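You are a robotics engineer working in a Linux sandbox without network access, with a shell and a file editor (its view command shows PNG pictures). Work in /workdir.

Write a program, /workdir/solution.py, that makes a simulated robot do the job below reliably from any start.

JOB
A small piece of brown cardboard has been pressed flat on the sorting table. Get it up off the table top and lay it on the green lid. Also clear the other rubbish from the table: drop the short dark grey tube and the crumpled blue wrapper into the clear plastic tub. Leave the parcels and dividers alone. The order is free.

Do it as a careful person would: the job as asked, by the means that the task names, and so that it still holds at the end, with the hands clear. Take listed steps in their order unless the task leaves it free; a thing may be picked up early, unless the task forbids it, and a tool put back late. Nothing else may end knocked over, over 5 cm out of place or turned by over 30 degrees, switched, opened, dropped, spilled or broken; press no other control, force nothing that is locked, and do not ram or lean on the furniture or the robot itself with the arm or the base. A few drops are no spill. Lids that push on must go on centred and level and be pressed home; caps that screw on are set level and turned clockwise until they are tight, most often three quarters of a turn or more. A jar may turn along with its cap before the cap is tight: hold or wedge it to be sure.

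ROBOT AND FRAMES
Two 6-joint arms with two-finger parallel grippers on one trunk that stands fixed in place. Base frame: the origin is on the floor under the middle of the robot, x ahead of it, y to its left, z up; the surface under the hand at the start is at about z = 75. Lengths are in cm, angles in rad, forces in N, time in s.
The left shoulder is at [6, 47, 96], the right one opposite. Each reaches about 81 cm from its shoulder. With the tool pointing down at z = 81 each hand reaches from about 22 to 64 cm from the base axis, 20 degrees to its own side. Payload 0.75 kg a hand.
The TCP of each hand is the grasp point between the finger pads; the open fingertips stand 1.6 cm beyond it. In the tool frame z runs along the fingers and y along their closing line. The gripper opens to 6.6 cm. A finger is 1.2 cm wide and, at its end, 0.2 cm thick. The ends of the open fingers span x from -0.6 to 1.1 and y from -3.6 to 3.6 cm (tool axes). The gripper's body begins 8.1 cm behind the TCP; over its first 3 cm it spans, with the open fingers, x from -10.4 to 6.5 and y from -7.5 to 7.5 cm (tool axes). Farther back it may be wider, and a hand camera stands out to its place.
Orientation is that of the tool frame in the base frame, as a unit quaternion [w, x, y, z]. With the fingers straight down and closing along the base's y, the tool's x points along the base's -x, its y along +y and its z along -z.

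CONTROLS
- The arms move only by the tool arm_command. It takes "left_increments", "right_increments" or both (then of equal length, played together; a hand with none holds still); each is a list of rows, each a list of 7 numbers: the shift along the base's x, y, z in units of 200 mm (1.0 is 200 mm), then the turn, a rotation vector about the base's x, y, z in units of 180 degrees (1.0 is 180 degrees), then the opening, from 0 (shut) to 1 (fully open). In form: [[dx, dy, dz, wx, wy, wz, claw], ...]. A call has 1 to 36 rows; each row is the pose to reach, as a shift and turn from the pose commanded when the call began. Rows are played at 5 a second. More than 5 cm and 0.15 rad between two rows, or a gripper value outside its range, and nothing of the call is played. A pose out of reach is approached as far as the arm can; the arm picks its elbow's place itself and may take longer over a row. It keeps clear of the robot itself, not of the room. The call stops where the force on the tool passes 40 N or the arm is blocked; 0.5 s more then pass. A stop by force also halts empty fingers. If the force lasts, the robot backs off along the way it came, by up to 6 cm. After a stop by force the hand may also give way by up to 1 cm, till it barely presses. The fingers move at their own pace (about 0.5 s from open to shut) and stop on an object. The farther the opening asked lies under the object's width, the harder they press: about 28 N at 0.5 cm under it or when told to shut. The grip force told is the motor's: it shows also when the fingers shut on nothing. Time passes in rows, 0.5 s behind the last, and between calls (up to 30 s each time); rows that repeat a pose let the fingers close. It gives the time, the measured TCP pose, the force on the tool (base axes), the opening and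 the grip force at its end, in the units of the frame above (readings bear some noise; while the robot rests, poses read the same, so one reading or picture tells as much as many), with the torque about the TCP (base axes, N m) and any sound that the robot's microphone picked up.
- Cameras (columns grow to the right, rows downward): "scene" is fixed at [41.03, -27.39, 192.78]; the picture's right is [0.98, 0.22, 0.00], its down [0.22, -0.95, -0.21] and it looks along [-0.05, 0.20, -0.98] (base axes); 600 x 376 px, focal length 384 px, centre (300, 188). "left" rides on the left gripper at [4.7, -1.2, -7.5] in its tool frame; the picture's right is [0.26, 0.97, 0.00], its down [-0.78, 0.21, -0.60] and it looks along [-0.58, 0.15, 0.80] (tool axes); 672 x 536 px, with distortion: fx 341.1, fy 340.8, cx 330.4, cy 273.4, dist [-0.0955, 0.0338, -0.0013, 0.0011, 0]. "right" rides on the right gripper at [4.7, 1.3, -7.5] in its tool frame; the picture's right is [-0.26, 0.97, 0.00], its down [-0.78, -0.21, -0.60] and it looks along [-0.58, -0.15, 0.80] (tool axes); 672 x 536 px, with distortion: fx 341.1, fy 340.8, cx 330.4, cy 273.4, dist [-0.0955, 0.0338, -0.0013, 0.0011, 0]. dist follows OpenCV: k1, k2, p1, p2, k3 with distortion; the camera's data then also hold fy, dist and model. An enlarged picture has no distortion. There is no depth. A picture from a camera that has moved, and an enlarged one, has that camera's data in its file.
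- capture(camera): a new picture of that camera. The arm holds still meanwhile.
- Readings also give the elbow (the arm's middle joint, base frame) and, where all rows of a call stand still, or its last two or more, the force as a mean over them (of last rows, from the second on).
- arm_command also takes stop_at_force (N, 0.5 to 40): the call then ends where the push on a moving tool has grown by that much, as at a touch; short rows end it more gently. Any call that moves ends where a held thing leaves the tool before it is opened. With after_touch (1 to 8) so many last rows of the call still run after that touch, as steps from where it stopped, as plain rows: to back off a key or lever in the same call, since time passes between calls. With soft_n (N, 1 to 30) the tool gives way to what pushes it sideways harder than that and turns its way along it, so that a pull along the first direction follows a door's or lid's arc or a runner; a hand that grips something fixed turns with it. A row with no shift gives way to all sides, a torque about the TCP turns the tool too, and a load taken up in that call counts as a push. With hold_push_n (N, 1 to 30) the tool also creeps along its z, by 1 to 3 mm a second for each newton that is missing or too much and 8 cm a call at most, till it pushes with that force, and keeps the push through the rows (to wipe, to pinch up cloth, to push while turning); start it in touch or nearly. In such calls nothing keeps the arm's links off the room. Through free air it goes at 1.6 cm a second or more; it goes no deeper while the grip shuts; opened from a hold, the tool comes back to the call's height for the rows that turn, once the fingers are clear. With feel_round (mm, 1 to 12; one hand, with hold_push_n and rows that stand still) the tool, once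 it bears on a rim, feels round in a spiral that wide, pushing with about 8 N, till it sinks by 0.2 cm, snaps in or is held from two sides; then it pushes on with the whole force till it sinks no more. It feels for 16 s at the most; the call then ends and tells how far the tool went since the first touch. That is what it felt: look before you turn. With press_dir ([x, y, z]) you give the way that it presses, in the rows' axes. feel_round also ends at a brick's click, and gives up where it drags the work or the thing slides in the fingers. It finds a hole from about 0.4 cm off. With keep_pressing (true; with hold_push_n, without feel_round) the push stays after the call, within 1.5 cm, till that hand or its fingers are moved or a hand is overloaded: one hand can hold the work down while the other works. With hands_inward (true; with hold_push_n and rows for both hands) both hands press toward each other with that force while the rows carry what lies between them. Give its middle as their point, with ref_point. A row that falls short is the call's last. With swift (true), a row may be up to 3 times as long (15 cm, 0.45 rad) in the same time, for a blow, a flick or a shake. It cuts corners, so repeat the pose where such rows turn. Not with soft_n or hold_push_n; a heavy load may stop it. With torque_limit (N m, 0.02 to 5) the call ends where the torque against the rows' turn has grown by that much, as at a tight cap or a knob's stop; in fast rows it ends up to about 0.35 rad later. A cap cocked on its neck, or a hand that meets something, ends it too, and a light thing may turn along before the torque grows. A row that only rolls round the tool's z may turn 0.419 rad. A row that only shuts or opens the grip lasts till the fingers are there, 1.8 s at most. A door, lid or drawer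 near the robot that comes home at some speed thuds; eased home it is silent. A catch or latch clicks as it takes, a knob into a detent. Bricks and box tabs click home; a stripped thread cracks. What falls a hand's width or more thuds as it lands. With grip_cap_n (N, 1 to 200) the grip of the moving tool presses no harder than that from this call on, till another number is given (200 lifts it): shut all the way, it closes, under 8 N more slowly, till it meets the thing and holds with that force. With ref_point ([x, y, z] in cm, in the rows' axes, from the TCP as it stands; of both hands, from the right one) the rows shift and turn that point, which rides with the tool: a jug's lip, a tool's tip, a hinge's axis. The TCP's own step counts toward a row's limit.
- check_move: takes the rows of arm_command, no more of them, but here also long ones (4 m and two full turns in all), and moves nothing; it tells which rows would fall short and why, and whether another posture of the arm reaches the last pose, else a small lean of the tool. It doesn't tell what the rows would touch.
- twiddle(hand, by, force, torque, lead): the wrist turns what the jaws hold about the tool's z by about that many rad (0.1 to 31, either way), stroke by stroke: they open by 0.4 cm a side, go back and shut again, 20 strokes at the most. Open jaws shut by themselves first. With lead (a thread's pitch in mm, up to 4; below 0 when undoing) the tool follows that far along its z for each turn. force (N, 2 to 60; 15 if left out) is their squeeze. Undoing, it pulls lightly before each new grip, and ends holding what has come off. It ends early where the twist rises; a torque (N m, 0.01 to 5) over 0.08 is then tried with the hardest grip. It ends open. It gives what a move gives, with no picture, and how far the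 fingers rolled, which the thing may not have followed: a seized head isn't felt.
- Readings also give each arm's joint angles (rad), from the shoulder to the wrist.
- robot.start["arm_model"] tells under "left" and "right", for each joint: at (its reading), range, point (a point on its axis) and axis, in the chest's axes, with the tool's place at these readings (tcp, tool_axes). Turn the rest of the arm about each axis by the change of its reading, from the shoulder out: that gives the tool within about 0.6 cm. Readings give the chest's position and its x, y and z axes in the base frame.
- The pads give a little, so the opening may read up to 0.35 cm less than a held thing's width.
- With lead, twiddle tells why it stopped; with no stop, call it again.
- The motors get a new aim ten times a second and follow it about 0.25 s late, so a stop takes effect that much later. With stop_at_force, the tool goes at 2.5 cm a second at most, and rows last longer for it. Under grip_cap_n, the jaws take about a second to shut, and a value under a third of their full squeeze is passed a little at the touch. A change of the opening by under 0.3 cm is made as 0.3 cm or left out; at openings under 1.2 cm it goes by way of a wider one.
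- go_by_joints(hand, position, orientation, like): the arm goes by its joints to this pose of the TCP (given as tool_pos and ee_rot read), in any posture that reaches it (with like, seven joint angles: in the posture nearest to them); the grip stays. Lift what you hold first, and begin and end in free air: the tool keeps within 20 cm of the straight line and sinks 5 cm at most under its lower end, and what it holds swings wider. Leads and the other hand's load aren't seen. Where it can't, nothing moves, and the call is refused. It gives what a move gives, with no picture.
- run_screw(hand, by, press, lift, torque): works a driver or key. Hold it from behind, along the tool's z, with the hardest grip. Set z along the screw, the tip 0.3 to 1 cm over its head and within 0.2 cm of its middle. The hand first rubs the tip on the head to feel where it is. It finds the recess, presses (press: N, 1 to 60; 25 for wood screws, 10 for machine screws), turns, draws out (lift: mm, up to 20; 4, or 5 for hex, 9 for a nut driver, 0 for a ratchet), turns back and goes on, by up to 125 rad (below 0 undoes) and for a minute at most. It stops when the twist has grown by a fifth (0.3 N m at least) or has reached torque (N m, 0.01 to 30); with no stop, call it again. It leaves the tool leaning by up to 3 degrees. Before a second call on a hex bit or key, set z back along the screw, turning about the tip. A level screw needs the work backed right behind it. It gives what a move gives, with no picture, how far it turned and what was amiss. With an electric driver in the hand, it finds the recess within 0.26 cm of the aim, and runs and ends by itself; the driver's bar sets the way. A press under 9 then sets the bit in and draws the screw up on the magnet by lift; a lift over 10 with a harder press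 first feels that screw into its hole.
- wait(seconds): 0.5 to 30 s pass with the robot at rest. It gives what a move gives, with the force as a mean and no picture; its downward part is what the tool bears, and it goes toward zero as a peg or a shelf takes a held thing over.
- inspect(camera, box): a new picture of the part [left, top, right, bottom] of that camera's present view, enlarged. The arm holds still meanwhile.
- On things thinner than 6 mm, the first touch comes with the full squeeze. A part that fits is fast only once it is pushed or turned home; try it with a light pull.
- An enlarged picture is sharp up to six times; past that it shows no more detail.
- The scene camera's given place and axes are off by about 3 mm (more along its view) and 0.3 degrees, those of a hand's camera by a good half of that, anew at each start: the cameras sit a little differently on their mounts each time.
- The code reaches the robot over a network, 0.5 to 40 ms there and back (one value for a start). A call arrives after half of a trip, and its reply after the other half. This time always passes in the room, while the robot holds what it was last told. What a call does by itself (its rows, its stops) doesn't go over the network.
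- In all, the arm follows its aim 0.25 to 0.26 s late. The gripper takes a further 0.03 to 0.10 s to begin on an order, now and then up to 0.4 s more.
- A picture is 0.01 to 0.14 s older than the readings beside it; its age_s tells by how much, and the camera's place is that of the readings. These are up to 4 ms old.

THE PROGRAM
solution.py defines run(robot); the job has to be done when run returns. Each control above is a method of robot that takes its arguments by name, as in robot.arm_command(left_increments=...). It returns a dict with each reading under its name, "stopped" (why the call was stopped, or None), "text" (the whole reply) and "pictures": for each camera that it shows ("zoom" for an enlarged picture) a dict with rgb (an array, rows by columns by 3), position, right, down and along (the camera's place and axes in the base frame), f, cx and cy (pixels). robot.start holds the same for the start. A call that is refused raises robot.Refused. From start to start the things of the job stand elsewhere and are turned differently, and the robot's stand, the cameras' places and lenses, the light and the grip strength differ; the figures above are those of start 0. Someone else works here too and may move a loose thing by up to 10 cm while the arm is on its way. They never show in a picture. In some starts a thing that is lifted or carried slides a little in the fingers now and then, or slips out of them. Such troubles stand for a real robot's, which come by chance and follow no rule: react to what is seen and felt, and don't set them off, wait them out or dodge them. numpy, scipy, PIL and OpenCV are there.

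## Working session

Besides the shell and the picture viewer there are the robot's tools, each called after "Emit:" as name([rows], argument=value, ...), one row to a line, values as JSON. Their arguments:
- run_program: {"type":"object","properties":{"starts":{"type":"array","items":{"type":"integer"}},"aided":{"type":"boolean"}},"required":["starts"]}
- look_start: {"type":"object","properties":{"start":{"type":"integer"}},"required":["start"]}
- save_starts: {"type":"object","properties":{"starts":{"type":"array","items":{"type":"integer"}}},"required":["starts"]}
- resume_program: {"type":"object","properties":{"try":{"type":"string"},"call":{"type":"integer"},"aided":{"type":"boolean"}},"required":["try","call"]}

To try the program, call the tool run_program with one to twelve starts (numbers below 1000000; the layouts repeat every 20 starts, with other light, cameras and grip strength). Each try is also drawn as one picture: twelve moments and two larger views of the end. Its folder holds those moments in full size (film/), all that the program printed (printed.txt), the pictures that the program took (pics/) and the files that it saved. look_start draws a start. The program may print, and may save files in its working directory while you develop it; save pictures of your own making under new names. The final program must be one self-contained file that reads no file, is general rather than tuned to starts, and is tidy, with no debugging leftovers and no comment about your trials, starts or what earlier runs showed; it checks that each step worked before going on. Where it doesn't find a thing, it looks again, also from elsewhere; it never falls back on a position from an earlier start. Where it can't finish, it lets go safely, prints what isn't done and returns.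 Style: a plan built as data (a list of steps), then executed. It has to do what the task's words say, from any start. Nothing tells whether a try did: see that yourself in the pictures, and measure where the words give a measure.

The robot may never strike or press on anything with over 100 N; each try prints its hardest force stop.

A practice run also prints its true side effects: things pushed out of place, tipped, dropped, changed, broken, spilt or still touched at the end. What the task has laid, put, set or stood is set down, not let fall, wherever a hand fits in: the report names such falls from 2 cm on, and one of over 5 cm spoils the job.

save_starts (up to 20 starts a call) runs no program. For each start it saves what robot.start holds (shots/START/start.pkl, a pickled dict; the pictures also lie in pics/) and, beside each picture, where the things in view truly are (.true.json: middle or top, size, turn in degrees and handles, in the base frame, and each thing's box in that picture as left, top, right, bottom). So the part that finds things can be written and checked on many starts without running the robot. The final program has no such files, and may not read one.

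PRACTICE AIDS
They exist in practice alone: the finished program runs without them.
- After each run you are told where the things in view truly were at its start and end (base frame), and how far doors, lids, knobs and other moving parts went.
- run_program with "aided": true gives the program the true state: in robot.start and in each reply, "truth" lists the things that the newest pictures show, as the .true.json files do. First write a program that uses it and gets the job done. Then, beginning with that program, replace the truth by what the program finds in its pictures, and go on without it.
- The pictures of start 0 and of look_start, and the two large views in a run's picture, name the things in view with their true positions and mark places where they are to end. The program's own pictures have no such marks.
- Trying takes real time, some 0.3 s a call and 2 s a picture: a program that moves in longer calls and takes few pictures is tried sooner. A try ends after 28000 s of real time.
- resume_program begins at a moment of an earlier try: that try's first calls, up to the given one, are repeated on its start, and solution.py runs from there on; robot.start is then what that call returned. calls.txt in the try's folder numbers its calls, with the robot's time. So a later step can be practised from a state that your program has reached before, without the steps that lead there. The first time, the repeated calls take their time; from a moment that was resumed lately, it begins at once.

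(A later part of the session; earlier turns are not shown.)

Emit:
run_program(starts=[100,101,102,103,104,105], aided=true)

```text
start 100: the program ran to its end; ended at 469 s after 347 calls; force stops 0; side effects: none; picture: runs/014_start100/film.png
truly, at the start (base frame, cm): cardboard scrap middle [30.1, -14.2, 75.2], turned -157.0 degrees; storage bin lid middle [55.2, -20.3, 75.8], turned -170.0 degrees; spent roll core middle [43.0, 27.0, 75.8], turned -60.0 degrees; plastic tub middle [61.0, 18.4, 81.2], turned 109.0 degrees; crumpled wrapper middle [31.0, 2.1, 77.2], turned -169.0 degrees
truly, at the end (base frame, cm): cardboard scrap middle [52.9, -20.9, 76.9], turned -72.0 degrees; storage bin lid middle [54.9, -20.4, 75.8], turned -170.0 degrees; spent roll core middle [57.7, 20.5, 76.2], turned -53.0 degrees; plastic tub middle [61.0, 18.4, 81.2], turned 109.0 degrees; crumpled wrapper middle [61.7, 19.1, 77.7], turned 165.0 degrees
tube, carry_to_tub: staged release 2.7
tube, take: stopped in row 3 (left hand): the held thing left the tool; the commanded pose is now the measured one
tube, take: it is not between the fingers, which read 0.0 cm
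wrapper, carry_to_tub: staged release 3.6
cardboard, carry_to_lid: staged release 2.5
Done: the tube and the wrapper are in the tub, and the cardboard lies on the lid.

start 101: the program ran to its end; ended at 534 s after 420 calls; force stops 0; side effects: none; picture: runs/014_start101/film.png
truly, at the start (base frame, cm): cardboard scrap middle [26.2, -29.9, 75.2], turned -108.0 degrees; storage bin lid middle [56.4, -29.0, 75.8], turned -10.0 degrees; spent roll core middle [33.0, 17.0, 75.8], turned -60.0 degrees; plastic tub middle [53.1, 12.1, 81.2], turned -112.0 degrees; crumpled wrapper middle [24.1, -6.5, 77.2], turned 149.0 degrees
truly, at the end (base frame, cm): cardboard scrap middle [56.1, -28.9, 76.9], turned -20.0 degrees; storage bin lid middle [56.9, -28.9, 75.8], turned -11.0 degrees; spent roll core middle [57.1, 13.7, 76.2], turned -59.0 degrees; plastic tub middle [53.1, 12.1, 81.2], turned -112.0 degrees; crumpled wrapper middle [49.9, 12.1, 78.6], turned 30.0 degrees
tube, carry_to_tub: staged release 3.9
wrapper, carry_to_tub: staged release 4.6
cardboard, carry_to_lid: staged release 2.3
cardboard, make_room: it has not slid into the clear
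cardboard, make_room: it has not slid into the clear
cardboard, make_room: it has not slid into the clear
cardboard, make_room: it has not slid into the clear
cardboard, make_room: it has not slid into the clear
Done: the tube and the wrapper are in the tub, and the cardboard lies on the lid.

start 102: the program ran to its end; ended at 593 s after 454 calls; force stops 0; side effects: none; picture: runs/014_start102/film.png
truly, at the start (base frame, cm): cardboard scrap middle [29.8, -19.0, 75.2], turned 55.0 degrees; storage bin lid middle [62.1, -28.5, 75.8], turned -153.0 degrees; spent roll core middle [38.0, 22.0, 75.8], turned -60.0 degrees; plastic tub middle [56.1, 13.4, 81.2], turned 152.0 degrees; crumpled wrapper middle [28.0, 5.4, 77.2], turned 111.0 degrees
truly, at the end (base frame, cm): cardboard scrap middle [57.6, -31.6, 76.9], turned 35.0 degrees; storage bin lid middle [63.1, -28.9, 75.8], turned -152.0 degrees; spent roll core middle [52.2, 11.2, 76.2], turned 168.0 degrees; plastic tub middle [56.4, 13.1, 81.2], turned 154.0 degrees; crumpled wrapper middle [56.6, 14.8, 77.6], turned -95.0 degrees
tube, line_up: it is not where it was seen
tube, carry_to_tub: staged release 3.4
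wrapper, carry_to_tub: staged release 5.4
cardboard, carry_to_lid: staged release -0.4
cardboard, make_room: it has not slid into the clear
cardboard, make_room: it has not slid into the clear
cardboard, make_room: it has not slid into the clear
cardboard, make_room: it has not slid into the clear
Done: the tube and the wrapper are in the tub, and the cardboard lies on the lid.

start 103: the program ran to its end; ended at 789 s after 606 calls; force stops 0; side effects: blue film on the floor; picture: runs/014_start103/film.png
truly, at the start (base frame, cm): cardboard scrap middle [34.1, -21.4, 75.2], turned -173.0 degrees; storage bin lid middle [62.2, -26.3, 75.8], turned -65.0 degrees; spent roll core middle [38.0, 22.0, 75.8], turned -60.0 degrees; plastic tub middle [58.0, 6.4, 81.2], turned -113.0 degrees; crumpled wrapper middle [25.7, 9.4, 77.2], turned 123.0 degrees
truly, at the end (base frame, cm): cardboard scrap middle [59.1, -23.8, 76.9], turned 148.0 degrees; storage bin lid middle [60.4, -23.2, 75.8], turned -72.0 degrees; spent roll core middle [61.8, 3.7, 78.2], turned 93.0 degrees; plastic tub middle [58.0, 6.4, 81.2], turned -113.0 degrees
tube, line_up: it is not where it was seen
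tube, carry_to_tub: stopped in row 7 (left hand): the held thing left the tool; the commanded pose is now the measured one
wrapper, carry_to_tub: stopped in row 13 (left hand): the held thing left the tool; the commanded pose is now the measured one
wrapper, survey: the wrapper is nowhere to be seen
wrapper, survey: the wrapper is nowhere to be seen
wrapper, survey: the wrapper is nowhere to be seen
wrapper, survey: the wrapper is nowhere to be seen
wrapper, survey: the wrapper is nowhere to be seen
wrapper, survey: the wrapper is nowhere to be seen
cardboard, carry_to_lid: stopped in row 11 (right hand): the held thing left the tool; the commanded pose is now the measured one
cardboard, line_up: no hand has room to take it
cardboard, make_room: it has not slid into the clear
cardboard, make_room: it has not slid into the clear
cardboard, make_room: it has not slid into the clear
cardboard, make_room: it has not slid into the clear
Not done: the wrapper could not be brought to the tub.

start 104: the program ran to its end; ended at 352 s after 282 calls; force stops 0; side effects: none; picture: runs/014_start104/film.png
truly, at the start (base frame, cm): cardboard scrap middle [32.6, -26.6, 75.2], turned 18.0 degrees; storage bin lid middle [60.6, -22.7, 75.8], turned -69.0 degrees; spent roll core middle [38.0, 22.0, 75.8], turned -60.0 degrees; plastic tub middle [53.6, 16.0, 81.2], turned 144.0 degrees; crumpled wrapper middle [28.9, 19.3, 77.2], turned 100.0 degrees
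truly, at the end (base frame, cm): cardboard scrap middle [55.1, -24.0, 76.9], turned -44.0 degrees; storage bin lid middle [61.2, -22.2, 75.8], turned -69.0 degrees; plastic tub middle [53.6, 16.0, 81.2], turned 144.0 degrees; crumpled wrapper middle [53.2, 13.6, 78.3], turned -107.0 degrees; parcel middle [60.1, 72.2, 114.4], turned -97.0 degrees; parcel middle [60.9, 73.9, 105.4], turned -86.0 degrees; parcel middle [60.4, 74.5, 96.5], turned -96.0 degrees
tube, carry_to_tub: staged release 3.2
wrapper, carry_to_tub: staged release 5.3
cardboard, carry_to_lid: staged release 3.5
Done: the tube and the wrapper are in the tub, and the cardboard lies on the lid.

start 105: the program ran to its end; ended at 448 s after 348 calls; force stops 0; side effects: none; picture: runs/014_start105/film.png
truly, at the start (base frame, cm): cardboard scrap middle [30.5, -11.6, 75.2], turned 18.0 degrees; storage bin lid middle [56.6, -24.5, 75.8], turned 167.0 degrees; spent roll core middle [43.0, 27.0, 75.8], turned -60.0 degrees; plastic tub middle [59.7, 13.9, 81.2], turned 124.0 degrees; crumpled wrapper middle [34.2, -0.3, 77.2], turned -83.0 degrees
truly, at the end (base frame, cm): cardboard scrap middle [54.5, -23.9, 76.9], turned 74.0 degrees; storage bin lid middle [56.6, -24.3, 75.8], turned 167.0 degrees; spent roll core middle [60.1, 13.0, 76.2], turned 10.0 degrees; plastic tub middle [59.7, 13.9, 81.2], turned 124.0 degrees; crumpled wrapper middle [62.2, 15.1, 78.1], turned -21.0 degrees
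tube, carry_to_tub: staged release 2.4
wrapper, carry_to_tub: staged release 4.4
cardboard, carry_to_lid: staged release 0.5
cardboard, make_room: it has not slid into the clear
cardboard, make_room: it has not slid into the clear
Done: the tube and the wrapper are in the tub, and the cardboard lies on the lid.
```

```bash
cd /workdir && ls && wc -l src/*.py && cat mk.sh && cat src/a_head.py
```

```text
col.py
col2.py
dev.py
ds.py
ed.py
exp_head.py
mk.sh
pics
reg.py
runs
shots
show.py
shp.py
solution.py
src
src_v1
src_v2
start0
t_band.py
t_band2.py
t_card.py
t_col.py
t_det.py
t_e2.py
t_edge.py
t_empty.py
t_fp.py
t_hand.py
t_joint.py
t_lag.py
t_off.py
t_plan.py
t_skew.py
t_tau.py
t_tilt.py
t_vis.py
tr.sh
v
vis.py
  166 src/a_head.py
  263 src/b_vision.py
  211 src/c_arm.py
  130 src/d_plan.py
  353 src/e_job.py
   74 src/z_debug.py
 1197 total
cd /workdir; cat src/[a-e]_*.py > vis.py; if [ "$1" = final ]; then cp vis.py solution.py; else sed "s/^STAGE = ()/STAGE = '$1'/" src/z_debug.py | cat vis.py - > solution.py; fi
"""Drop the tube and the wrapper into the tub, and lay the cardboard on the green lid.

The scene camera finds the things, the hand's camera centres and levels the fingers, and
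the table's height is felt. Lengths are in cm, angles in rad and forces in N, in the base frame.
"""
from collections import namedtuple
from itertools import product

import cv2
import numpy as np
from scipy.optimize import minimize
from scipy.spatial import ConvexHull
from scipy.spatial.transform import Rotation

DEG = np.pi / 180
UP = np.array([0.0, 0.0, 1.0])
TABLE = 75.0
WORK_MIDDLE, WORK_REACH = np.array([36.0, -6.0, TABLE]), 49.0

# Length, width and height of each thing, and the radius of its corners seen from above.
SIZE = {
    "cardboard": (7.0, 4.9, 0.4),
    "tube": (5.7, 1.7, 1.7),
    "wrapper": (8.4, 5.8, 4.5),
    "lid": (35.2, 27.2, 1.7),
    "tub": (17.5, 12.0, 12.5),
    "stand": (121.0, 34.4, 8.0),
}
CORNER = {"tub": 2.2, "wrapper": 2.0}
TUB_FLOOR = (14.7, 9.2)
TUB_RIM = TABLE + SIZE["tub"][2]
LID_TOP = TABLE + SIZE["lid"][2]
# How far inside the outline a thing's middle has to be.
ARRIVED = {"lid": 4.5, "tub": 1.1}

# The cardboard is held just hard enough to bear its weight, so that it stays flat.
GRIP_FORCE = {"cardboard": 3.0, "tube": 8.0, "wrapper": 10.0}
FULL_OPENING = 6.6
TOOL_DOWN = np.diag([-1.0, 1.0, -1.0])
FINGERTIPS = np.array([0.4, 0.0, 1.6])
ATTEMPTS = 7

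# How far the swing, the shoulder and the elbow trail their commands while they turn.
JOINT_LAG = np.array([0.09, 1.25, 0.3]) * DEG
# How far the hand sinks for each cm that it reaches out.
SAG = 0.025
# Where each arm points while it rests; the left one keeps away from the parcels on its side.
REST_BEARING = {"left": 0.1, "right": -0.7}
# The hand comes in at this slant from its camera's side, which keeps the thing in full view.
SLANT = 0.2


class Setback(Exception):
    """A step did not have the effect that it should have."""


# ---------------------------------------------------------------- geometry

def turn(vector):
    return Rotation.from_rotvec(vector).as_matrix()


def turn_between(start, end):
    return Rotation.from_matrix(end @ start.T).as_rotvec()


def heading(angle):
    return np.array([np.cos(angle), np.sin(angle), 0.0])


def bearing(vector):
    return float(np.arctan2(vector[1], vector[0]))


def wrap(angle, period=2 * np.pi):
    return (angle + period / 2) % period - period / 2


def ramp(value, zero, one):
    return np.clip((value - zero) / (one - zero), 0, 1)


def at_height(point, z):
    return np.array([point[0], point[1], z], float)


def apart(a, b):
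    return float(np.hypot(a[0] - b[0], a[1] - b[1]))


class Pose(namedtuple("Pose", "place axes")):
    """The TCP's place and, as columns, the tool's axes."""

    def shifted(self, shift):
        return Pose(self.place + shift, self.axes)

    def level_with(self, z):
        return Pose(at_height(self.place, z), self.axes)

    def backed(self, height, slant=0.0):
        """The pose drawn back along the fingers till it is that much higher."""
        way = self.axes @ (-slant, 0, 1)
        return self.shifted(way * height / way[2])

    def twist_to(self, other):
        return np.append(other.place - self.place, turn_between(self.axes, other.axes))

    def twisted(self, twist):
        return Pose(self.place + twist[:3], turn(twist[3:]) @ self.axes)

    def to_base(self, points):
        return self.place + points @ self.axes.T

    def to_tool(self, points):
        return (points - self.place) @ self.axes


class Thing(namedtuple("Thing", "name middle yaw floor", defaults=[TABLE])):
    """A thing's middle, the heading of its long side and the level that it rests on."""

    def points(self, along, across, z):
        along, across = (v[..., None] for v in np.broadcast_arrays(along, across))
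        return (at_height(self.middle, z) + along * heading(self.yaw)
                + across * heading(self.yaw + np.pi / 2))

    def outline(self, z, size=None):
        angles = (np.arange(24) + 0.5) * np.pi / 12
        corner = CORNER.get(self.name, 0.0)
        waves = zip((np.cos(angles), np.sin(angles)), size or SIZE[self.name])
        return self.points(*(np.sign(w) * (span / 2 - corner) + corner * w for w, span in waves), z)

    def outside(self, points):
        """How far points lie outside the outline seen from above; below 0 inside."""
        corner = CORNER.get(self.name, 0.0)
        sides = np.column_stack([heading(self.yaw), heading(self.yaw + np.pi / 2)])
        over = np.abs((points - self.middle) @ sides) - np.array(SIZE[self.name][:2]) / 2 + corner
        return np.linalg.norm(np.maximum(over, 0), axis=-1) + np.minimum(over.max(-1), 0) - corner

    def clearance(self, points):
        """The distances of points from the thing, taken as solid."""
        aside = self.outside(points)
        above = points[:, 2] - self.floor - SIZE[self.name][2]
        diagonal = (aside > 0) & (above > 0)
        return np.where(diagonal, np.hypot(aside, above), np.maximum(aside, above))


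ROBOT_STAND = Thing("stand", np.zeros(3), np.pi / 2)


def finger_points(opening, side):
    """Points on one finger, in the tool frame."""
    sections = ((1.6, -0.2, 1.0, 0.25), (0.0, -0.9, 1.4, 0.9), (-1.5, -1.5, 1.8, 1.6),
                (-3.5, -2.4, 2.4, 2.5), (-5.3, -3.1, 3.0, 2.8), (-6.8, -2.6, 2.6, 2.8))
    return np.array([(x, side * (opening / 2 + y), z) for z, low, high, thick in sections
                     for x in (low, (low + high) / 2, high) for y in (0, thick)])


def gripper_points(opening):
    """Points on the fingers, the rail, the cameras and the wrist, in the tool frame."""
    rail = product((-3, 0, 3), np.linspace(-7.5, 7.5, 7), (-8.1, -10.8))
    camera = product((4.7, 6.5), (-2.5, 0, 2.5), (-7.5, -10))
    housing = [(x, y, z) for x, z in ((-5, -10), (-8, -8.8), (-10.4, -10), (-12.5, -12), (-10, -15))
               for y in (-2.6, 0, 2.6)]
    wrist = product((-3.5, 3.5), (-3.5, 3.5), (-14, -18, -22))
    return np.vstack([finger_points(opening, 1), finger_points(opening, -1),
                      [*rail, *camera, *housing, *wrist]])
```

```bash
cd /workdir && cat src/b_vision.py
```

```text
# ------------------------------------------------------------------ seeing

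def shades_of(picture):
    """How blue, how green and how light each pixel is, on logarithmic scales."""
    smooth = cv2.GaussianBlur(np.asarray(picture["rgb"], np.float32), (0, 0), 0.8)
    red, green, blue = cv2.split(np.log(smooth + 2))
    light = (red + green) / 2
    return np.dstack([blue - light, green - red, light])


def wood_shades(picture):
    """The shades of the table top, the yellowest of the large bright surfaces."""
    flat = shades_of(picture).reshape(-1, 3)
    bright = flat[(flat[:, 2] >= np.percentile(flat[:, 2], 55)) & (flat[:, 1] > -0.8)]
    return np.median(bright[bright[:, 0] < np.percentile(bright[:, 0], 8) + 0.25], axis=0)


class View:
    """A picture whose shades are reckoned from the wood's, which takes out the camera's cast."""

    def __init__(self, picture, wood, blinds=()):
        self.picture, self.wood = picture, wood
        self.eye = np.asarray(picture["position"], float)
        self.shades = np.float32(shades_of(picture) - wood)
        self.size = np.array(self.shades.shape[1::-1])
        for blind in blinds:
            cv2.fillConvexPoly(self.shades, cv2.convexHull(np.int32(self.project(blind))), (0, 0, 0))

    def without(self, tub):
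        return View(self.picture, self.wood, [tub_rings(tub)])

    def project(self, points):
        pic, rays = self.picture, points - self.eye
        depth = np.maximum(rays @ pic["along"], 1e-3)
        x, y = (np.clip(rays @ pic[axis] / depth, -3, 3) for axis in ("right", "down"))
        if pic.get("dist") is not None:
            k1, k2, p1, p2, k3 = pic["dist"]
            r2 = np.minimum(x * x + y * y, 2.5)
            radial = 1 + r2 * (k1 + r2 * (k2 + r2 * k3))
            x, y = (x * radial + 2 * p1 * x * y + p2 * (r2 + 2 * x * x),
                    y * radial + 2 * p2 * x * y + p1 * (r2 + 2 * y * y))
        return np.stack([pic["f"] * x + pic["cx"], pic.get("fy", pic["f"]) * y + pic["cy"]], -1)

    def sample(self, points):
        """The three shades at a grid of points; what is out of view counts as bare wood."""
        pixels = np.float32(self.project(points) - 0.5)
        return cv2.split(cv2.remap(self.shades, pixels, None, cv2.INTER_LINEAR))

    def shows(self, points):
        pixels = self.project(points)
        return ((pixels > 1) & (pixels < self.size - 1)).all(-1)

    def shows_all_round(self, thing):
        ring = thing.outline(thing.middle[2], np.add(SIZE[thing.name][:2], 2))
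        return np.all(self.sample(ring[None])[2] != 0)


class Area(namedtuple("Area", "middle reach edges floor share", defaults=[0.4])):
    """Where to search: a disc at some level, cut off by edges; and how much of a tube must show."""

    def holds(self, points):
        near = np.linalg.norm((points - self.middle)[..., :2], axis=-1) < self.reach
        return near & (inside_edges(self.edges, points) > 0)


def inside_edges(edges, points):
    return -(points[..., :2] @ edges[:, :2].T + edges[:, 2]).max(-1, initial=-np.inf)


class Patch:
    """An area of a view redrawn from above, at a height over its floor."""

    def __init__(self, view, area, border, height, step):
        ticks = np.arange(-area.reach - border, area.reach + border, step)
        self.area, self.step = area, step
        self.points = (at_height(area.middle, area.floor + height)
                       + np.dstack(np.meshgrid(ticks, ticks, 0.0)))
        self.blue, self.green, self.light = view.sample(self.points)

    def background(self, mask):
        """How light the brighter part of the marked cells is."""
        return np.percentile(np.append(self.light[mask & (self.light != 0)], 0), 75)

    def morph(self, image, *operations):
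        for operation, width in operations:
            disc = cv2.getStructuringElement(cv2.MORPH_ELLIPSE, (int(width / self.step) | 1,) * 2)
            image = cv2.morphologyEx(image, operation, disc)
        return image

    def blobs(self, mask, gap, neck):
        """The points of each blob, largest first, with gaps filled and thin necks cut."""
        mask = self.morph(np.uint8(mask), (cv2.MORPH_CLOSE, gap), (cv2.MORPH_OPEN, neck))
        _, labels, stats, _ = cv2.connectedComponentsWithStats(mask)
        order = 1 + np.argsort(-stats[1:, cv2.CC_STAT_AREA])
        blobs = (self.points[labels == label] for label in order[:30])
        return [blob for blob in blobs if self.area.holds(blob.mean(0))]

    def best_box(self, name, inside, around, border):
        """Where a box of the thing's size holds most of `inside`, with least of `around` about it."""
        cells = int((np.hypot(*SIZE[name][:2]) / 2 + border) / self.step) + 1
        ticks = np.arange(-cells, cells + 1) * self.step
        grid = np.dstack(np.meshgrid(ticks, ticks, 0.0))
        allowed = self.area.holds(self.points)
        best, found = -np.inf, None
        for yaw in np.arange(0, 180, 10) * DEG:
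            out = Thing(name, np.zeros(3), yaw).outside(grid)
            core, ring = out < -0.15, (out > 0.4 * border) & (out < border)
            score = allowed * (cv2.filter2D(np.float32(inside), -1, core / core.sum())
                               - cv2.filter2D(np.float32(around), -1, ring / ring.sum()))
            cell = np.unravel_index(score.argmax(), score.shape)
            if score[cell] > best:
                best, found = score[cell], Thing(name, self.points[cell], yaw, self.area.floor)
        return best, found


def long_axis(points):
    return bearing(np.linalg.eigh(np.cov(points[:, :2].T))[1][:, 1])


def edges_round(points):
    """The sides of the polygon round some points as rows (a, b, c), with a x + b y + c below 0 inside."""
    return ConvexHull(points[:, :2]).equations


def find_table_edges(view):
    """The edges of that part of the table on which the work is done."""
    limits = edges_round(WORK_MIDDLE + WORK_REACH * np.array([heading(a * DEG) for a in range(0, 360, 15)]))
    patch = Patch(view, Area(WORK_MIDDLE, WORK_REACH, limits, TABLE), 25, 0, 0.4)
    for blob in patch.blobs((patch.blue < 0.17) & (abs(patch.green) < 0.2)
                            & view.shows(patch.points), 0.4, 6):
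        near_strip = blob[blob[:, 0] < blob[:, 0].min() + 18]
        return np.vstack([limits, edges_round(np.vstack([near_strip, near_strip + (100, 0, 0)]))])
    return limits


def find_lid(view, area):
    length, width, height = SIZE["lid"]
    patch = Patch(view, area, 0.7 * length, height, 0.3)
    green = (patch.green > 0.3) & (patch.green > 0.5 * patch.blue + 0.04)
    for blob in patch.blobs(green, 0.9, 2.4):
        middle, (a, b), angle = cv2.minAreaRect(np.float32(blob[:, :2]))
        filled = len(blob) * patch.step ** 2 / (length * width)
        if filled > 0.45 and abs(max(a, b) - length) < 5 and abs(min(a, b) - width) < 5:
            return Thing("lid", at_height(middle, LID_TOP), (angle + 90 * (a < b)) * DEG)
    return None


def tub_rings(tub):
    return np.vstack([tub.outline(TUB_RIM), tub.outline(TABLE, TUB_FLOOR)])


def tub_contrast(view, tub, depth):
    """How much paler than the wood the view is just inside the silhouette that this tub would have."""
    rings = tub_rings(tub)
    rings = view.eye + (rings - view.eye) * (view.eye[2] - TUB_RIM) / (view.eye[2] - rings[:, 2:])
    order = cv2.convexHull(np.float32(rings[:, :2]), returnPoints=False).ravel()
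    hull = rings[np.append(order, order[0])]
    run_length = np.append(0, np.cumsum(np.linalg.norm(np.diff(hull, axis=0), axis=1)))
    marks = np.linspace(0, run_length[-1], 120, endpoint=False)
    points = np.column_stack([np.interp(marks, run_length, column) for column in hull.T])
    normals = np.cross(np.roll(points, -1, 0) - np.roll(points, 1, 0), UP)
    normals /= np.linalg.norm(normals, axis=1, keepdims=True)
    probes = points + np.array([-1, -0.6, -0.3, 0.3, 0.6, 1])[:, None, None] * depth * normals
    blue, _, light = view.sample(probes)
    in_sight = (view.shows(probes) & (light > -0.8)).all(0)
    return (in_sight * np.clip(blue[:3].mean(0) - blue[3:].mean(0), 0, 0.25)).mean()


def find_tub(view, area):
    patch = Patch(view, area, 14, SIZE["tub"][2], 0.4)
    pale = ramp(patch.blue, 0.1, 0.3)
    milky = pale * ramp(patch.green, 0.3, 0.22) * ramp(patch.light, -0.8, -0.55)
    score, rough = patch.best_box("tub", milky, (milky + pale) / 2, 4.0)
    if score < 0.2:
        return None

    def tub_at(guess):
        return Thing("tub", at_height(guess, TUB_RIM), guess[2] / 8)

    def improve(guess, depth):
        simplex = guess + depth * np.vstack([np.zeros(3), np.eye(3)])
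        return minimize(lambda g: -tub_contrast(view, tub_at(g), depth), guess, method="Nelder-Mead",
                        options={"initial_simplex": simplex, "xatol": 0.05, "fatol": 0.002})

    shifts = np.arange(-6, 7, 1.5)
    guesses = np.array(list(product(rough.middle[0] + shifts, rough.middle[1] + shifts,
                                    8 * np.arange(0, 180, 15) * DEG)))
    guesses = sorted(guesses, key=lambda guess: -tub_contrast(view, tub_at(guess), 1.8))
    fit = min((improve(improve(guess, 1.2).x, 0.5) for guess in guesses[:5]), key=lambda f: f.fun)
    return tub_at(fit.x) if fit.fun < -0.1 else None


def find_wrapper(view, area):
    length, width, height = SIZE["wrapper"]
    patch = Patch(view, area, length, height / 2, 0.08 if area.reach < 15 else 0.2)
    blue = (patch.blue > 0.7) & (patch.blue - patch.green > 0.53) & (patch.light > -2.0)
    for blob in patch.blobs(blue, 1.2, 2.6):
        if 0.4 < len(blob) * patch.step ** 2 / (length * width) < 1.4:
            middle, yaw = blob.mean(0), long_axis(blob)
            across = heading(yaw + np.pi / 2)
            sides = np.percentile((blob - middle) @ across, [0.5, 99.5])
            return Thing("wrapper", middle + across * sides.mean(), yaw, area.floor)
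    return None


def find_tube(view, area):
    length, width, height = SIZE["tube"]
    patch = Patch(view, area, length, height / 2, 0.1 if area.reach < 15 else 0.2)
    light = patch.light - min(0, patch.background(area.holds(patch.points)))
    surroundings = patch.morph(light, (cv2.MORPH_OPEN, 0.9), (cv2.MORPH_CLOSE, 4.5 * width))
    dull = ramp(patch.blue - 0.4 * patch.light, 0.35, 0.6) * ramp(light, -0.22, -0.5)
    grey = (np.minimum(dull, ramp(surroundings - light, 0.2, 0.45))
            * ramp(patch.green, 0.38, 0.28) * ramp(patch.blue, 0.95, 0.8))
    score, rough = patch.best_box("tube", grey, 1.5 * dull, 1.4)
    if score < area.share:
        return None
    blobs = patch.blobs((grey > 0.5) & (rough.outside(patch.points) < 0.5), 0.9, 0.5)
    return rough._replace(middle=blobs[0].mean(0), yaw=long_axis(blobs[0])) if blobs else None


def brownness(blue, green, light):
    """Cardboard is darker and greyer than the wood, whereas shadow is darker and yellower."""
    return (ramp(blue - 0.25 * light, 0.08, 0.2) * ramp(light, -0.2, -0.4) * ramp(light, -1.7, -1.35)
            * ramp(blue, 0.45, 0.32) * ramp(green, 0.22, 0.12))


def find_cardboard(view, area):
    length, width, height = SIZE["cardboard"]
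    top = area.floor + height
    patch = Patch(view, area, length, height, 0.15 if area.reach < 15 else 0.25)
    glare = max(0, patch.background(patch.blue < 0.15))
    brown = brownness(patch.blue, patch.green, patch.light - glare)
    score, rough = patch.best_box("cardboard", brown, brown, 1.6)
    if score < 0.5:
        return None

    # The two straight sides give the heading and the middle line.
    step = 0.04
    across, along = np.arange(-4.2, 4.2, step), np.linspace(-2.6, 2.6, 40)[:, None]
    fitting = np.abs(across - across[:, None] - width) < 0.45
    best, card = -np.inf, rough
    for yaw in rough.yaw + np.arange(-90, 90, 1.5) * DEG:
        guess = rough._replace(yaw=yaw)
        blue, green, light = view.sample(guess.points(along, across, top))
        tone = (blue - 0.5 * light) * ramp(blue, 0.5, 0.35) * ramp(green, 0.25, 0.15) * ramp(light, -2.2, -1.7)
        edge = np.tanh(np.gradient(cv2.GaussianBlur(tone, (0, 0), 2), step, axis=1)).mean(0)
        pairs = np.where(fitting, np.maximum(edge[:, None], 0.1) * np.maximum(-edge, 0.1), -1)
        if pairs.max() > best:
            sides = across[list(np.unravel_index(pairs.argmax(), pairs.shape))]
            best, card = pairs.max(), guess._replace(middle=guess.points(0.0, sides.mean(), top))

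    # The torn ends give the point of balance along that line.
    along = np.arange(-5, 5.01, 0.1)
    blue, green, light = view.sample(card.points(along, np.linspace(-2.2, 2.2, 30)[:, None], top))
    face = brownness(blue, green, light - glare)
    shift = np.average(along, weights=(face > 0.5).sum(0) + 1e-6)
    return card._replace(middle=card.points(np.clip(shift, -0.6, 0.6), 0.0, top))


FINDERS = {"lid": find_lid, "tub": find_tub,
           "cardboard": find_cardboard, "tube": find_tube, "wrapper": find_wrapper}
```

```bash
cd /workdir && cat src/c_arm.py src/d_plan.py
```

```text
# ------------------------------------------------------------------ moving

class Arm:
    """One arm, steered by its readings."""

    def __init__(self, robot, side):
        self.robot, self.side = robot, side
        model = robot.start["arm_model"][side]
        chain = np.array([*np.array(model["point"])[[1, 3, 5]], model["tcp"]])
        self.shoulder = chain[0] + robot.start["chest position"]
        self.links = np.linalg.norm(np.diff(chain, axis=0), axis=1)
        self.wood = wood_shades(robot.start["pictures"][side])
        self.reply = robot.start
        self.opening = FULL_OPENING
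        self.tilt = np.zeros(3)   # how the hand truly leans from its readings
        self.sense = np.zeros(3)  # which way the swing, the shoulder and the elbow last turned

    def skew(self, place):
        """The turn from the hand as read to the true hand; it swings round with the arm."""
        return turn(turn(UP * bearing(place - self.shoulder)) @ self.tilt)

    def add_skew(self, vector):
        self.tilt += turn(-UP * bearing(self.pose.place - self.shoulder)) @ vector

    def as_read(self, pose):
        return Pose(pose.place, self.skew(pose.place).T @ pose.axes)

    @property
    def pose(self):
        place = np.array(self.reply[self.side + "_tool_pos"], float)
        w, x, y, z = self.reply[self.side + "_ee_rot"]
        return Pose(place, self.skew(place) @ Rotation.from_quat([x, y, z, w]).as_matrix())

    @property
    def width(self):
        return self.reply[self.side + "_grip_width"]

    @property
    def upthrust(self):
        return self.reply[self.side + "_contact_force"][2]

    def view(self):
        picture = dict(self.robot.capture(camera=self.side)["pictures"][self.side])
        pose = self.pose
        skew = self.skew(pose.place)
        picture["position"] = pose.place + skew @ (picture["position"] - pose.place)
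        for axis in ("right", "down", "along"):
            picture[axis] = skew @ picture[axis]
        fingers = (finger_points(self.width, side) for side in (1, -1))
        return View(picture, self.wood, [pose.to_base(f[f[:, 2] > -4]) for f in fingers])

    def posture(self, pose):
        """The angles of the swing, the shoulder and the elbow at a pose."""
        upper, fore, hand = self.links
        wrist = pose.place - hand * pose.axes[:, 2] - self.shoulder
        elbow = np.arccos(np.clip((wrist @ wrist - upper ** 2 - fore ** 2) / (2 * upper * fore), -1, 1))
        slope = (np.arctan2(wrist[2], np.hypot(*wrist[:2]))
                 + np.arctan2(fore * np.sin(elbow), upper + fore * np.cos(elbow)))
        return np.array([bearing(wrist), slope, -elbow])

    def lead(self, pose):
        """The shift and turn by which the command has to be ahead of a pose, against friction and sag."""
        swing, slope, _ = self.posture(pose)
        reach = apart(pose.place, self.shoulder)
        hinge = heading(swing - np.pi / 2)
        turns = (self.sense * JOINT_LAG * (1, min(1, reach / 60), 1))[:, None] * [UP, hinge, hinge]
        elbow = self.shoulder + self.links[0] * turn(slope * hinge) @ heading(swing)
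        levers = pose.place - [self.shoulder, self.shoulder, elbow]
        return np.append(np.cross(turns, levers).sum(0) + SAG * reach * UP, turns.sum(0))

    def polar(self, pose):
        """A pose as bearing, distance and height from the shoulder, yaw from that bearing, and lean."""
        swing = bearing(pose.place - self.shoulder)
        lean = np.cross(-UP, pose.axes[:, 2])
        lean /= np.sinc(np.arccos(np.clip(-pose.axes[2, 2], -1, 1)) / np.pi)
        yaw = wrap(bearing(-turn(-lean) @ pose.axes[:, 0]) - swing)
        return np.array([swing, apart(pose.place, self.shoulder), pose.place[2], yaw, *lean])

    def path(self, start, end, shares):
        """Poses on an arc about the shoulder, so that no joint has to pass its stop."""
        first, last = self.polar(start), self.polar(end)
        return [Pose(at_height(self.shoulder + distance * heading(swing), z),
                     turn(lean) @ turn(UP * (swing + yaw)) @ TOOL_DOWN)
                for swing, distance, z, yaw, *lean in first + np.outer(shares, last - first)]

    def strain(self, pose):
        """How awkward a pose is for the joints; infinite where it is out of easy reach."""
        upper, fore, hand = self.links
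        wrist = pose.place - hand * pose.axes[:, 2] - self.shoulder
        span = np.linalg.norm(wrist)
        swing, slope, elbow = self.posture(pose)
        forearm = np.cos(slope + elbow) * heading(swing) + np.sin(slope + elbow) * UP
        bend = np.arccos(np.clip(forearm @ pose.axes[:, 2], -1, 1))
        if np.hypot(*wrist[:2]) < 16 or span > 0.95 * (upper + fore) or not 0.2 < bend < 2.05:
            return np.inf
        hinge = np.cross(forearm, pose.axes[:, 2]) / np.sin(bend)
        twist, roll = np.arccos(np.clip([hinge @ heading(swing + np.pi / 2), hinge @ pose.axes[:, 1]], -1, 1))
        if twist > 1.2 or max(roll, abs(self.polar(pose)[3])) > 2.75:
            return np.inf
        return 0.1 * roll + 0.2 * twist + 0.1 * max(0, span - 0.9 * (upper + fore))

    def play(self, twists, **options):
        claw = min(1.0, self.opening / FULL_OPENING)
        rows = [np.append(twist / np.repeat([20, np.pi], 3), claw).tolist() for twist in twists]
        self.reply = self.robot.arm_command(**{self.side + "_increments": rows}, **options)
        if self.reply["stopped"]:
            self.sense = np.zeros(3)
            raise Setback(self.reply["stopped"])

    def stay(self, rows, **options):
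        self.play(np.zeros((rows, 6)), **options)

    def move(self, goal, pace=2.5):
        """Go to a pose at about `pace` cm a row, taking up the slack of each joint that turns round."""
        start = self.pose
        samples = self.path(start, goal, np.linspace(0, 1, 11))
        twists = 10 * np.array([a.twist_to(b) for a, b in zip(samples, samples[1:])])
        count = int((np.linalg.norm(twists.reshape(-1, 2, 3), axis=2) / (pace, 0.085)).max()) + 2
        if count > 36:
            self.move(samples[5], pace)
            self.move(goal, pace)
            return
        time = np.linspace(0, 1, count)
        shares = time * time * (3 - 2 * time)
        poses = self.path(start, goal, shares)
        rates = np.gradient([self.posture(pose) for pose in poses], shares, axis=0)
        order = self.as_read(start).twisted(self.lead(start))
        twists = []
        for pose, rate in zip(poses, rates):
            limit = 0.5 if twists else 2.0
            self.sense += (np.abs(rate) > 0.001) * np.clip(np.sign(rate) - self.sense, -limit, limit)
            twists.append(order.twist_to(self.as_read(pose).twisted(self.lead(pose))))
        self.play(twists)

    def settle(self, goal, within, pace=2.5):
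        for _ in range(6):
            self.move(goal, pace)
            miss = np.linalg.norm(goal.place - self.pose.place)
            if miss < within:
                return
        if miss > within + 1:
            raise Setback("the hand does not get to its place")

    def feel_down(self, goal, beyond, step=0.25, leeway=0.08):
        """Sink toward `goal` till the hand rests lightly on something, or is `beyond` below it."""
        friction, overdrive = max(self.upthrust, 5.0), np.zeros(6)
        for _ in range(int((self.pose.place[2] - goal.place[2] + beyond + 2.5) / step)):
            before = self.pose.place
            if before[2] < goal.place[2] - beyond:
                return False
            aim = goal.backed(before[2] - goal.place[2] - step)
            aside = at_height(before - aim.place, 0)
            aim = aim.shifted(aside * leeway / max(leeway, np.linalg.norm(aside)))
            self.move(aim)
            sunk, rise = (before[2] - self.pose.place[2]) / step, self.upthrust - friction
            overdrive = (rise > 0) * (self.pose.twist_to(aim) + overdrive * (sunk < 0.4))
            if rise > (4 if sunk < 0.4 else 9) or (rise > 1 and overdrive[2] < -0.55):
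                break
            if sunk > 0.8:
                friction += np.clip(rise, 0, 1.5)
        overdrive += self.lead(self.pose)
        self.sense = np.zeros(3)
        self.play(np.outer((0.5, 1), self.lead(self.pose) - overdrive))
        return True

    def drag(self, way):
        """Draw the fingertips along a surface, pressing lightly on it."""
        start = self.pose
        for share in np.linspace(0, 1, int(np.linalg.norm(way) / 0.5) + 2):
            relief = np.clip((self.upthrust - 10) / 50, -0.25, 0.3)
            self.move(start.shifted(share * way).level_with(self.pose.place[2] + relief))

    def open(self, opening):
        self.opening = opening
        self.stay(3)
        self.let_fingers_stop()

    def shut(self, force):
        self.opening = 0.0
        self.stay(3, grip_cap_n=force)
        self.let_fingers_stop()

    def let_fingers_stop(self):
        for _ in range(5):
            before = self.width
            self.stay(1)
            if abs(before - self.width) < 0.05:
                return

    def lift_off(self, height):
        """Raise the hand by the shoulder alone, so that the fingertips drag nothing along."""
        lever = self.pose.place - self.shoulder
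        pitch = height / np.hypot(*lever[:2]) * heading(bearing(lever) - np.pi / 2)
        self.move(self.pose.twisted(np.append(np.cross(pitch, lever), pitch)))

    def rise(self, z):
        goal = self.pose.level_with(z)
        if self.pose.place[2] < LID_TOP + 2.3:
            self.lift_off(0.8)
        if self.pose.place[2] < z - 0.5:
            self.move(goal, 2.0)

    def park(self):
        """Go up and back to the shoulder, clear of the table and of the scene camera's view."""
        swing = REST_BEARING[self.side]
        rest = Pose(self.shoulder + 23 * heading(swing) + 10 * UP, turn(UP * swing) @ TOOL_DOWN)
        if apart(self.pose.place, rest.place) > 4:
            self.rise(TUB_RIM + 10)
            self.move(rest)


# ------------------------------------------------------- choosing the poses

class Grasp(namedtuple("Grasp", "yaw pitch roll shift opening width")):
    """A way to take a thing: the hand's angles and its shift along the thing, relative to it."""

    def pose(self, thing):
        """The pose with the thing between the fingers and their lowest tip on its floor."""
        axes = (turn(UP * (thing.yaw + self.yaw)) @ turn([self.roll, 0, 0])
                @ turn([0, self.pitch, 0]) @ TOOL_DOWN)
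        middle = thing.points(self.shift, 0.0, thing.floor + SIZE[thing.name][2] / 2)
        lift = 0.6 * abs(axes[2, 0]) + (self.opening / 2 + 0.2) * abs(axes[2, 1])
        depth = (thing.floor + lift - middle[2]) / axes[2, 2]
        return Pose(middle + depth * axes[:, 2] - axes @ FINGERTIPS, axes)


def grasp_options(name):
    """The ways to take a thing, each with a cost for how far it departs from the plain one."""
    length, width, _ = SIZE[name]

    def both_ways(*degrees):
        return [0.0] + [sign * angle * DEG for angle in degrees for sign in (1, -1)]

    if name == "cardboard":
        ways = product([0.0], both_ways(10), [0.0], [0.0], [FULL_OPENING], [width])
    elif name == "wrapper":
        ways = product([0.0], both_ways(15, 30, 45), both_ways(10, 20, 30), [0.0], [FULL_OPENING], [width])
    else:
        ways = [*product(both_ways(20), both_ways(15, 30, 45), both_ways(12, 24), (0.0, -1.3, 1.3),
                         [width + 2], [width]),
                *product([np.pi / 2], both_ways(15, 30, 45, 55), [0.0], [0.0], [FULL_OPENING], [length])]
    return [(Grasp(yaw + flip, pitch, roll, shift, opening, held),
             1.5 * abs(yaw) + abs(pitch) + 2 * abs(roll) + 0.3 * abs(shift))
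            for yaw, pitch, roll, shift, opening, held in ways for flip in (0.0, np.pi)]


def room(points, obstacles):
    """The least room between points and obstacles, beyond the berth that each is given."""
    berth = {"tub": np.interp(points[:, 2], (TABLE, TUB_RIM), (-1.8, 0.8)), "stand": 1.2}  # the tub tapers
    return min((other.clearance(points) - berth.get(other.name, 0.3)).min() for other in obstacles)


def choose_grasp(arm, thing, obstacles):
    """The best grasp for this arm and its cost, which is infinite if the hand has no room."""
    best, least = None, np.inf
    for grasp, cost in sorted(grasp_options(thing.name), key=lambda option: option[1]):
        if cost >= least:
            break
        pose = grasp.pose(thing)
        way = [pose.backed(height, SLANT) for height in (0, 3, 7, 12)] + [pose.shifted(6 * UP)]
        spare = room(np.vstack([p.to_base(gripper_points(grasp.opening)) for p in way]), obstacles)
        cost += max(arm.strain(p) for p in way) + max(0, 1.5 - spare)
        if spare > 0 and cost < least:
            best, least = grasp, cost
    return best, least


def over_rim(pose, points):
    """The height at which these points of the tool frame clear the tub's rim."""
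    return TUB_RIM + 2.5 - (points @ pose.axes[2]).min()


def choose_drop(arm, tub, load, hand):
    """An easy pose just over the rim, from which the load falls well inside the tub."""
    swing = bearing(tub.middle - arm.shoulder)
    best, least = None, np.inf
    for lean, yaw, nearer in product(range(0, 66, 8), range(-150, 151, 15), (0, 1, 2, 3.5)):
        axes = turn(lean * DEG * heading(swing - np.pi / 2)) @ turn(UP * (swing + yaw * DEG)) @ TOOL_DOWN
        pose = Pose(tub.middle - nearer * heading(swing) - axes @ load.mean(0), axes)
        pose = pose.level_with(over_rim(pose, hand))
        inside = -tub.outside(pose.to_base(load)).max() - 0.4
        cost = (0.6 * lean * DEG + 0.15 * nearer + 0.08 * (pose.place[2] - TUB_RIM)
                + 0.7 * max(0, 2.6 - inside))
        if inside > 0.3 and abs(axes[2, 1]) < np.sin(22 * DEG) and cost + arm.strain(pose) < least:
            best, least = pose, cost + arm.strain(pose)
    if best is None:
        raise Setback("the tub is out of reach")
    return best


def choose_lay(arm, lid, start, obstacles):
    """A pose well inside the lid, level with `start`, that the hand can get to from there."""
    gripper = gripper_points(FULL_OPENING)
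    options = []
    for along, across, yaw in product(range(-10, 11, 2), range(-6, 7, 2), range(-120, 121, 30)):
        pose = Pose(lid.points(along, across, start.place[2]), turn(UP * yaw * DEG) @ start.axes)
        options.append((0.04 * np.hypot(along, across) + 0.3 * abs(yaw) * DEG + arm.strain(pose), pose))
    needed = min(0.5, room(start.to_base(gripper), obstacles) - 0.3)
    for cost, pose in sorted(options, key=lambda option: option[0]):
        way = arm.path(start, pose, np.linspace(0.1, 1, 12)) + [pose.shifted(-2 * UP)]
        if cost < np.inf and all(room(p.to_base(gripper), obstacles) > needed for p in way):
            return pose
    raise Setback("there is no clear way to the lid")


def clear_way(thing, obstacles, edges):
    """The shortest free shift that leaves the thing with room all round for a hand."""
    berth = {"stand": 10.5, "tub": 14.0 if thing.name == "cardboard" else 7.0}
    for distance, angle in product(range(3, 25), range(0, 360, 15)):
        way = distance * heading(angle * DEG)
        track = thing.middle + np.outer(np.linspace(0, 1, 10), way)
        gaps = {other.name: other.outside(track) for other in obstacles}
        if inside_edges(edges, track[-1]) > 5.5 and all(
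                gap[-1] > berth.get(name, 6.0) and gap.min() > min(gap[0], 4.0) - 0.1 for name, gap in gaps.items()):
            return way
    raise Setback("there is no clear place to slide it to")


def choose_slide(arms, thing, obstacles, edges):
    """An arm, a pose with its shut fingertips on top of the thing, and the way to draw them."""
    way = clear_way(thing, obstacles, edges)
    _, width, height = SIZE[thing.name]
    ahead = (0.25 if thing.name == "cardboard" else -0.15) * width * heading(bearing(way))
    spot = at_height(thing.middle + ahead, thing.floor + height)
    gripper, tall = gripper_points(0.0), [other for other in obstacles if other.name != "lid"]
    best, least = None, np.inf
    for lean, toward, yaw, arm in product((0, 12, 24, 36, 48), range(0, 360, 30), range(0, 360, 30), arms):
        axes = turn(lean * DEG * heading(toward * DEG)) @ turn(UP * yaw * DEG) @ TOOL_DOWN
        pose = Pose(spot - axes @ FINGERTIPS, axes)
        ends = (pose.backed(5, SLANT), pose, pose.shifted(way))
        cost = lean * DEG + 0.02 * abs(apart(spot, arm.shoulder) - 35)
        if cost < least:
            spare = min(room(end.to_base(gripper), tall) for end in ends)
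            cost += max(arm.strain(end) for end in ends) + max(0, 1.5 - spare)
            if spare > 0 and cost < least:
                best, least = (arm, pose, way), cost
    if best is None:
        raise Setback("no fingertip can get at it")
    return best
```

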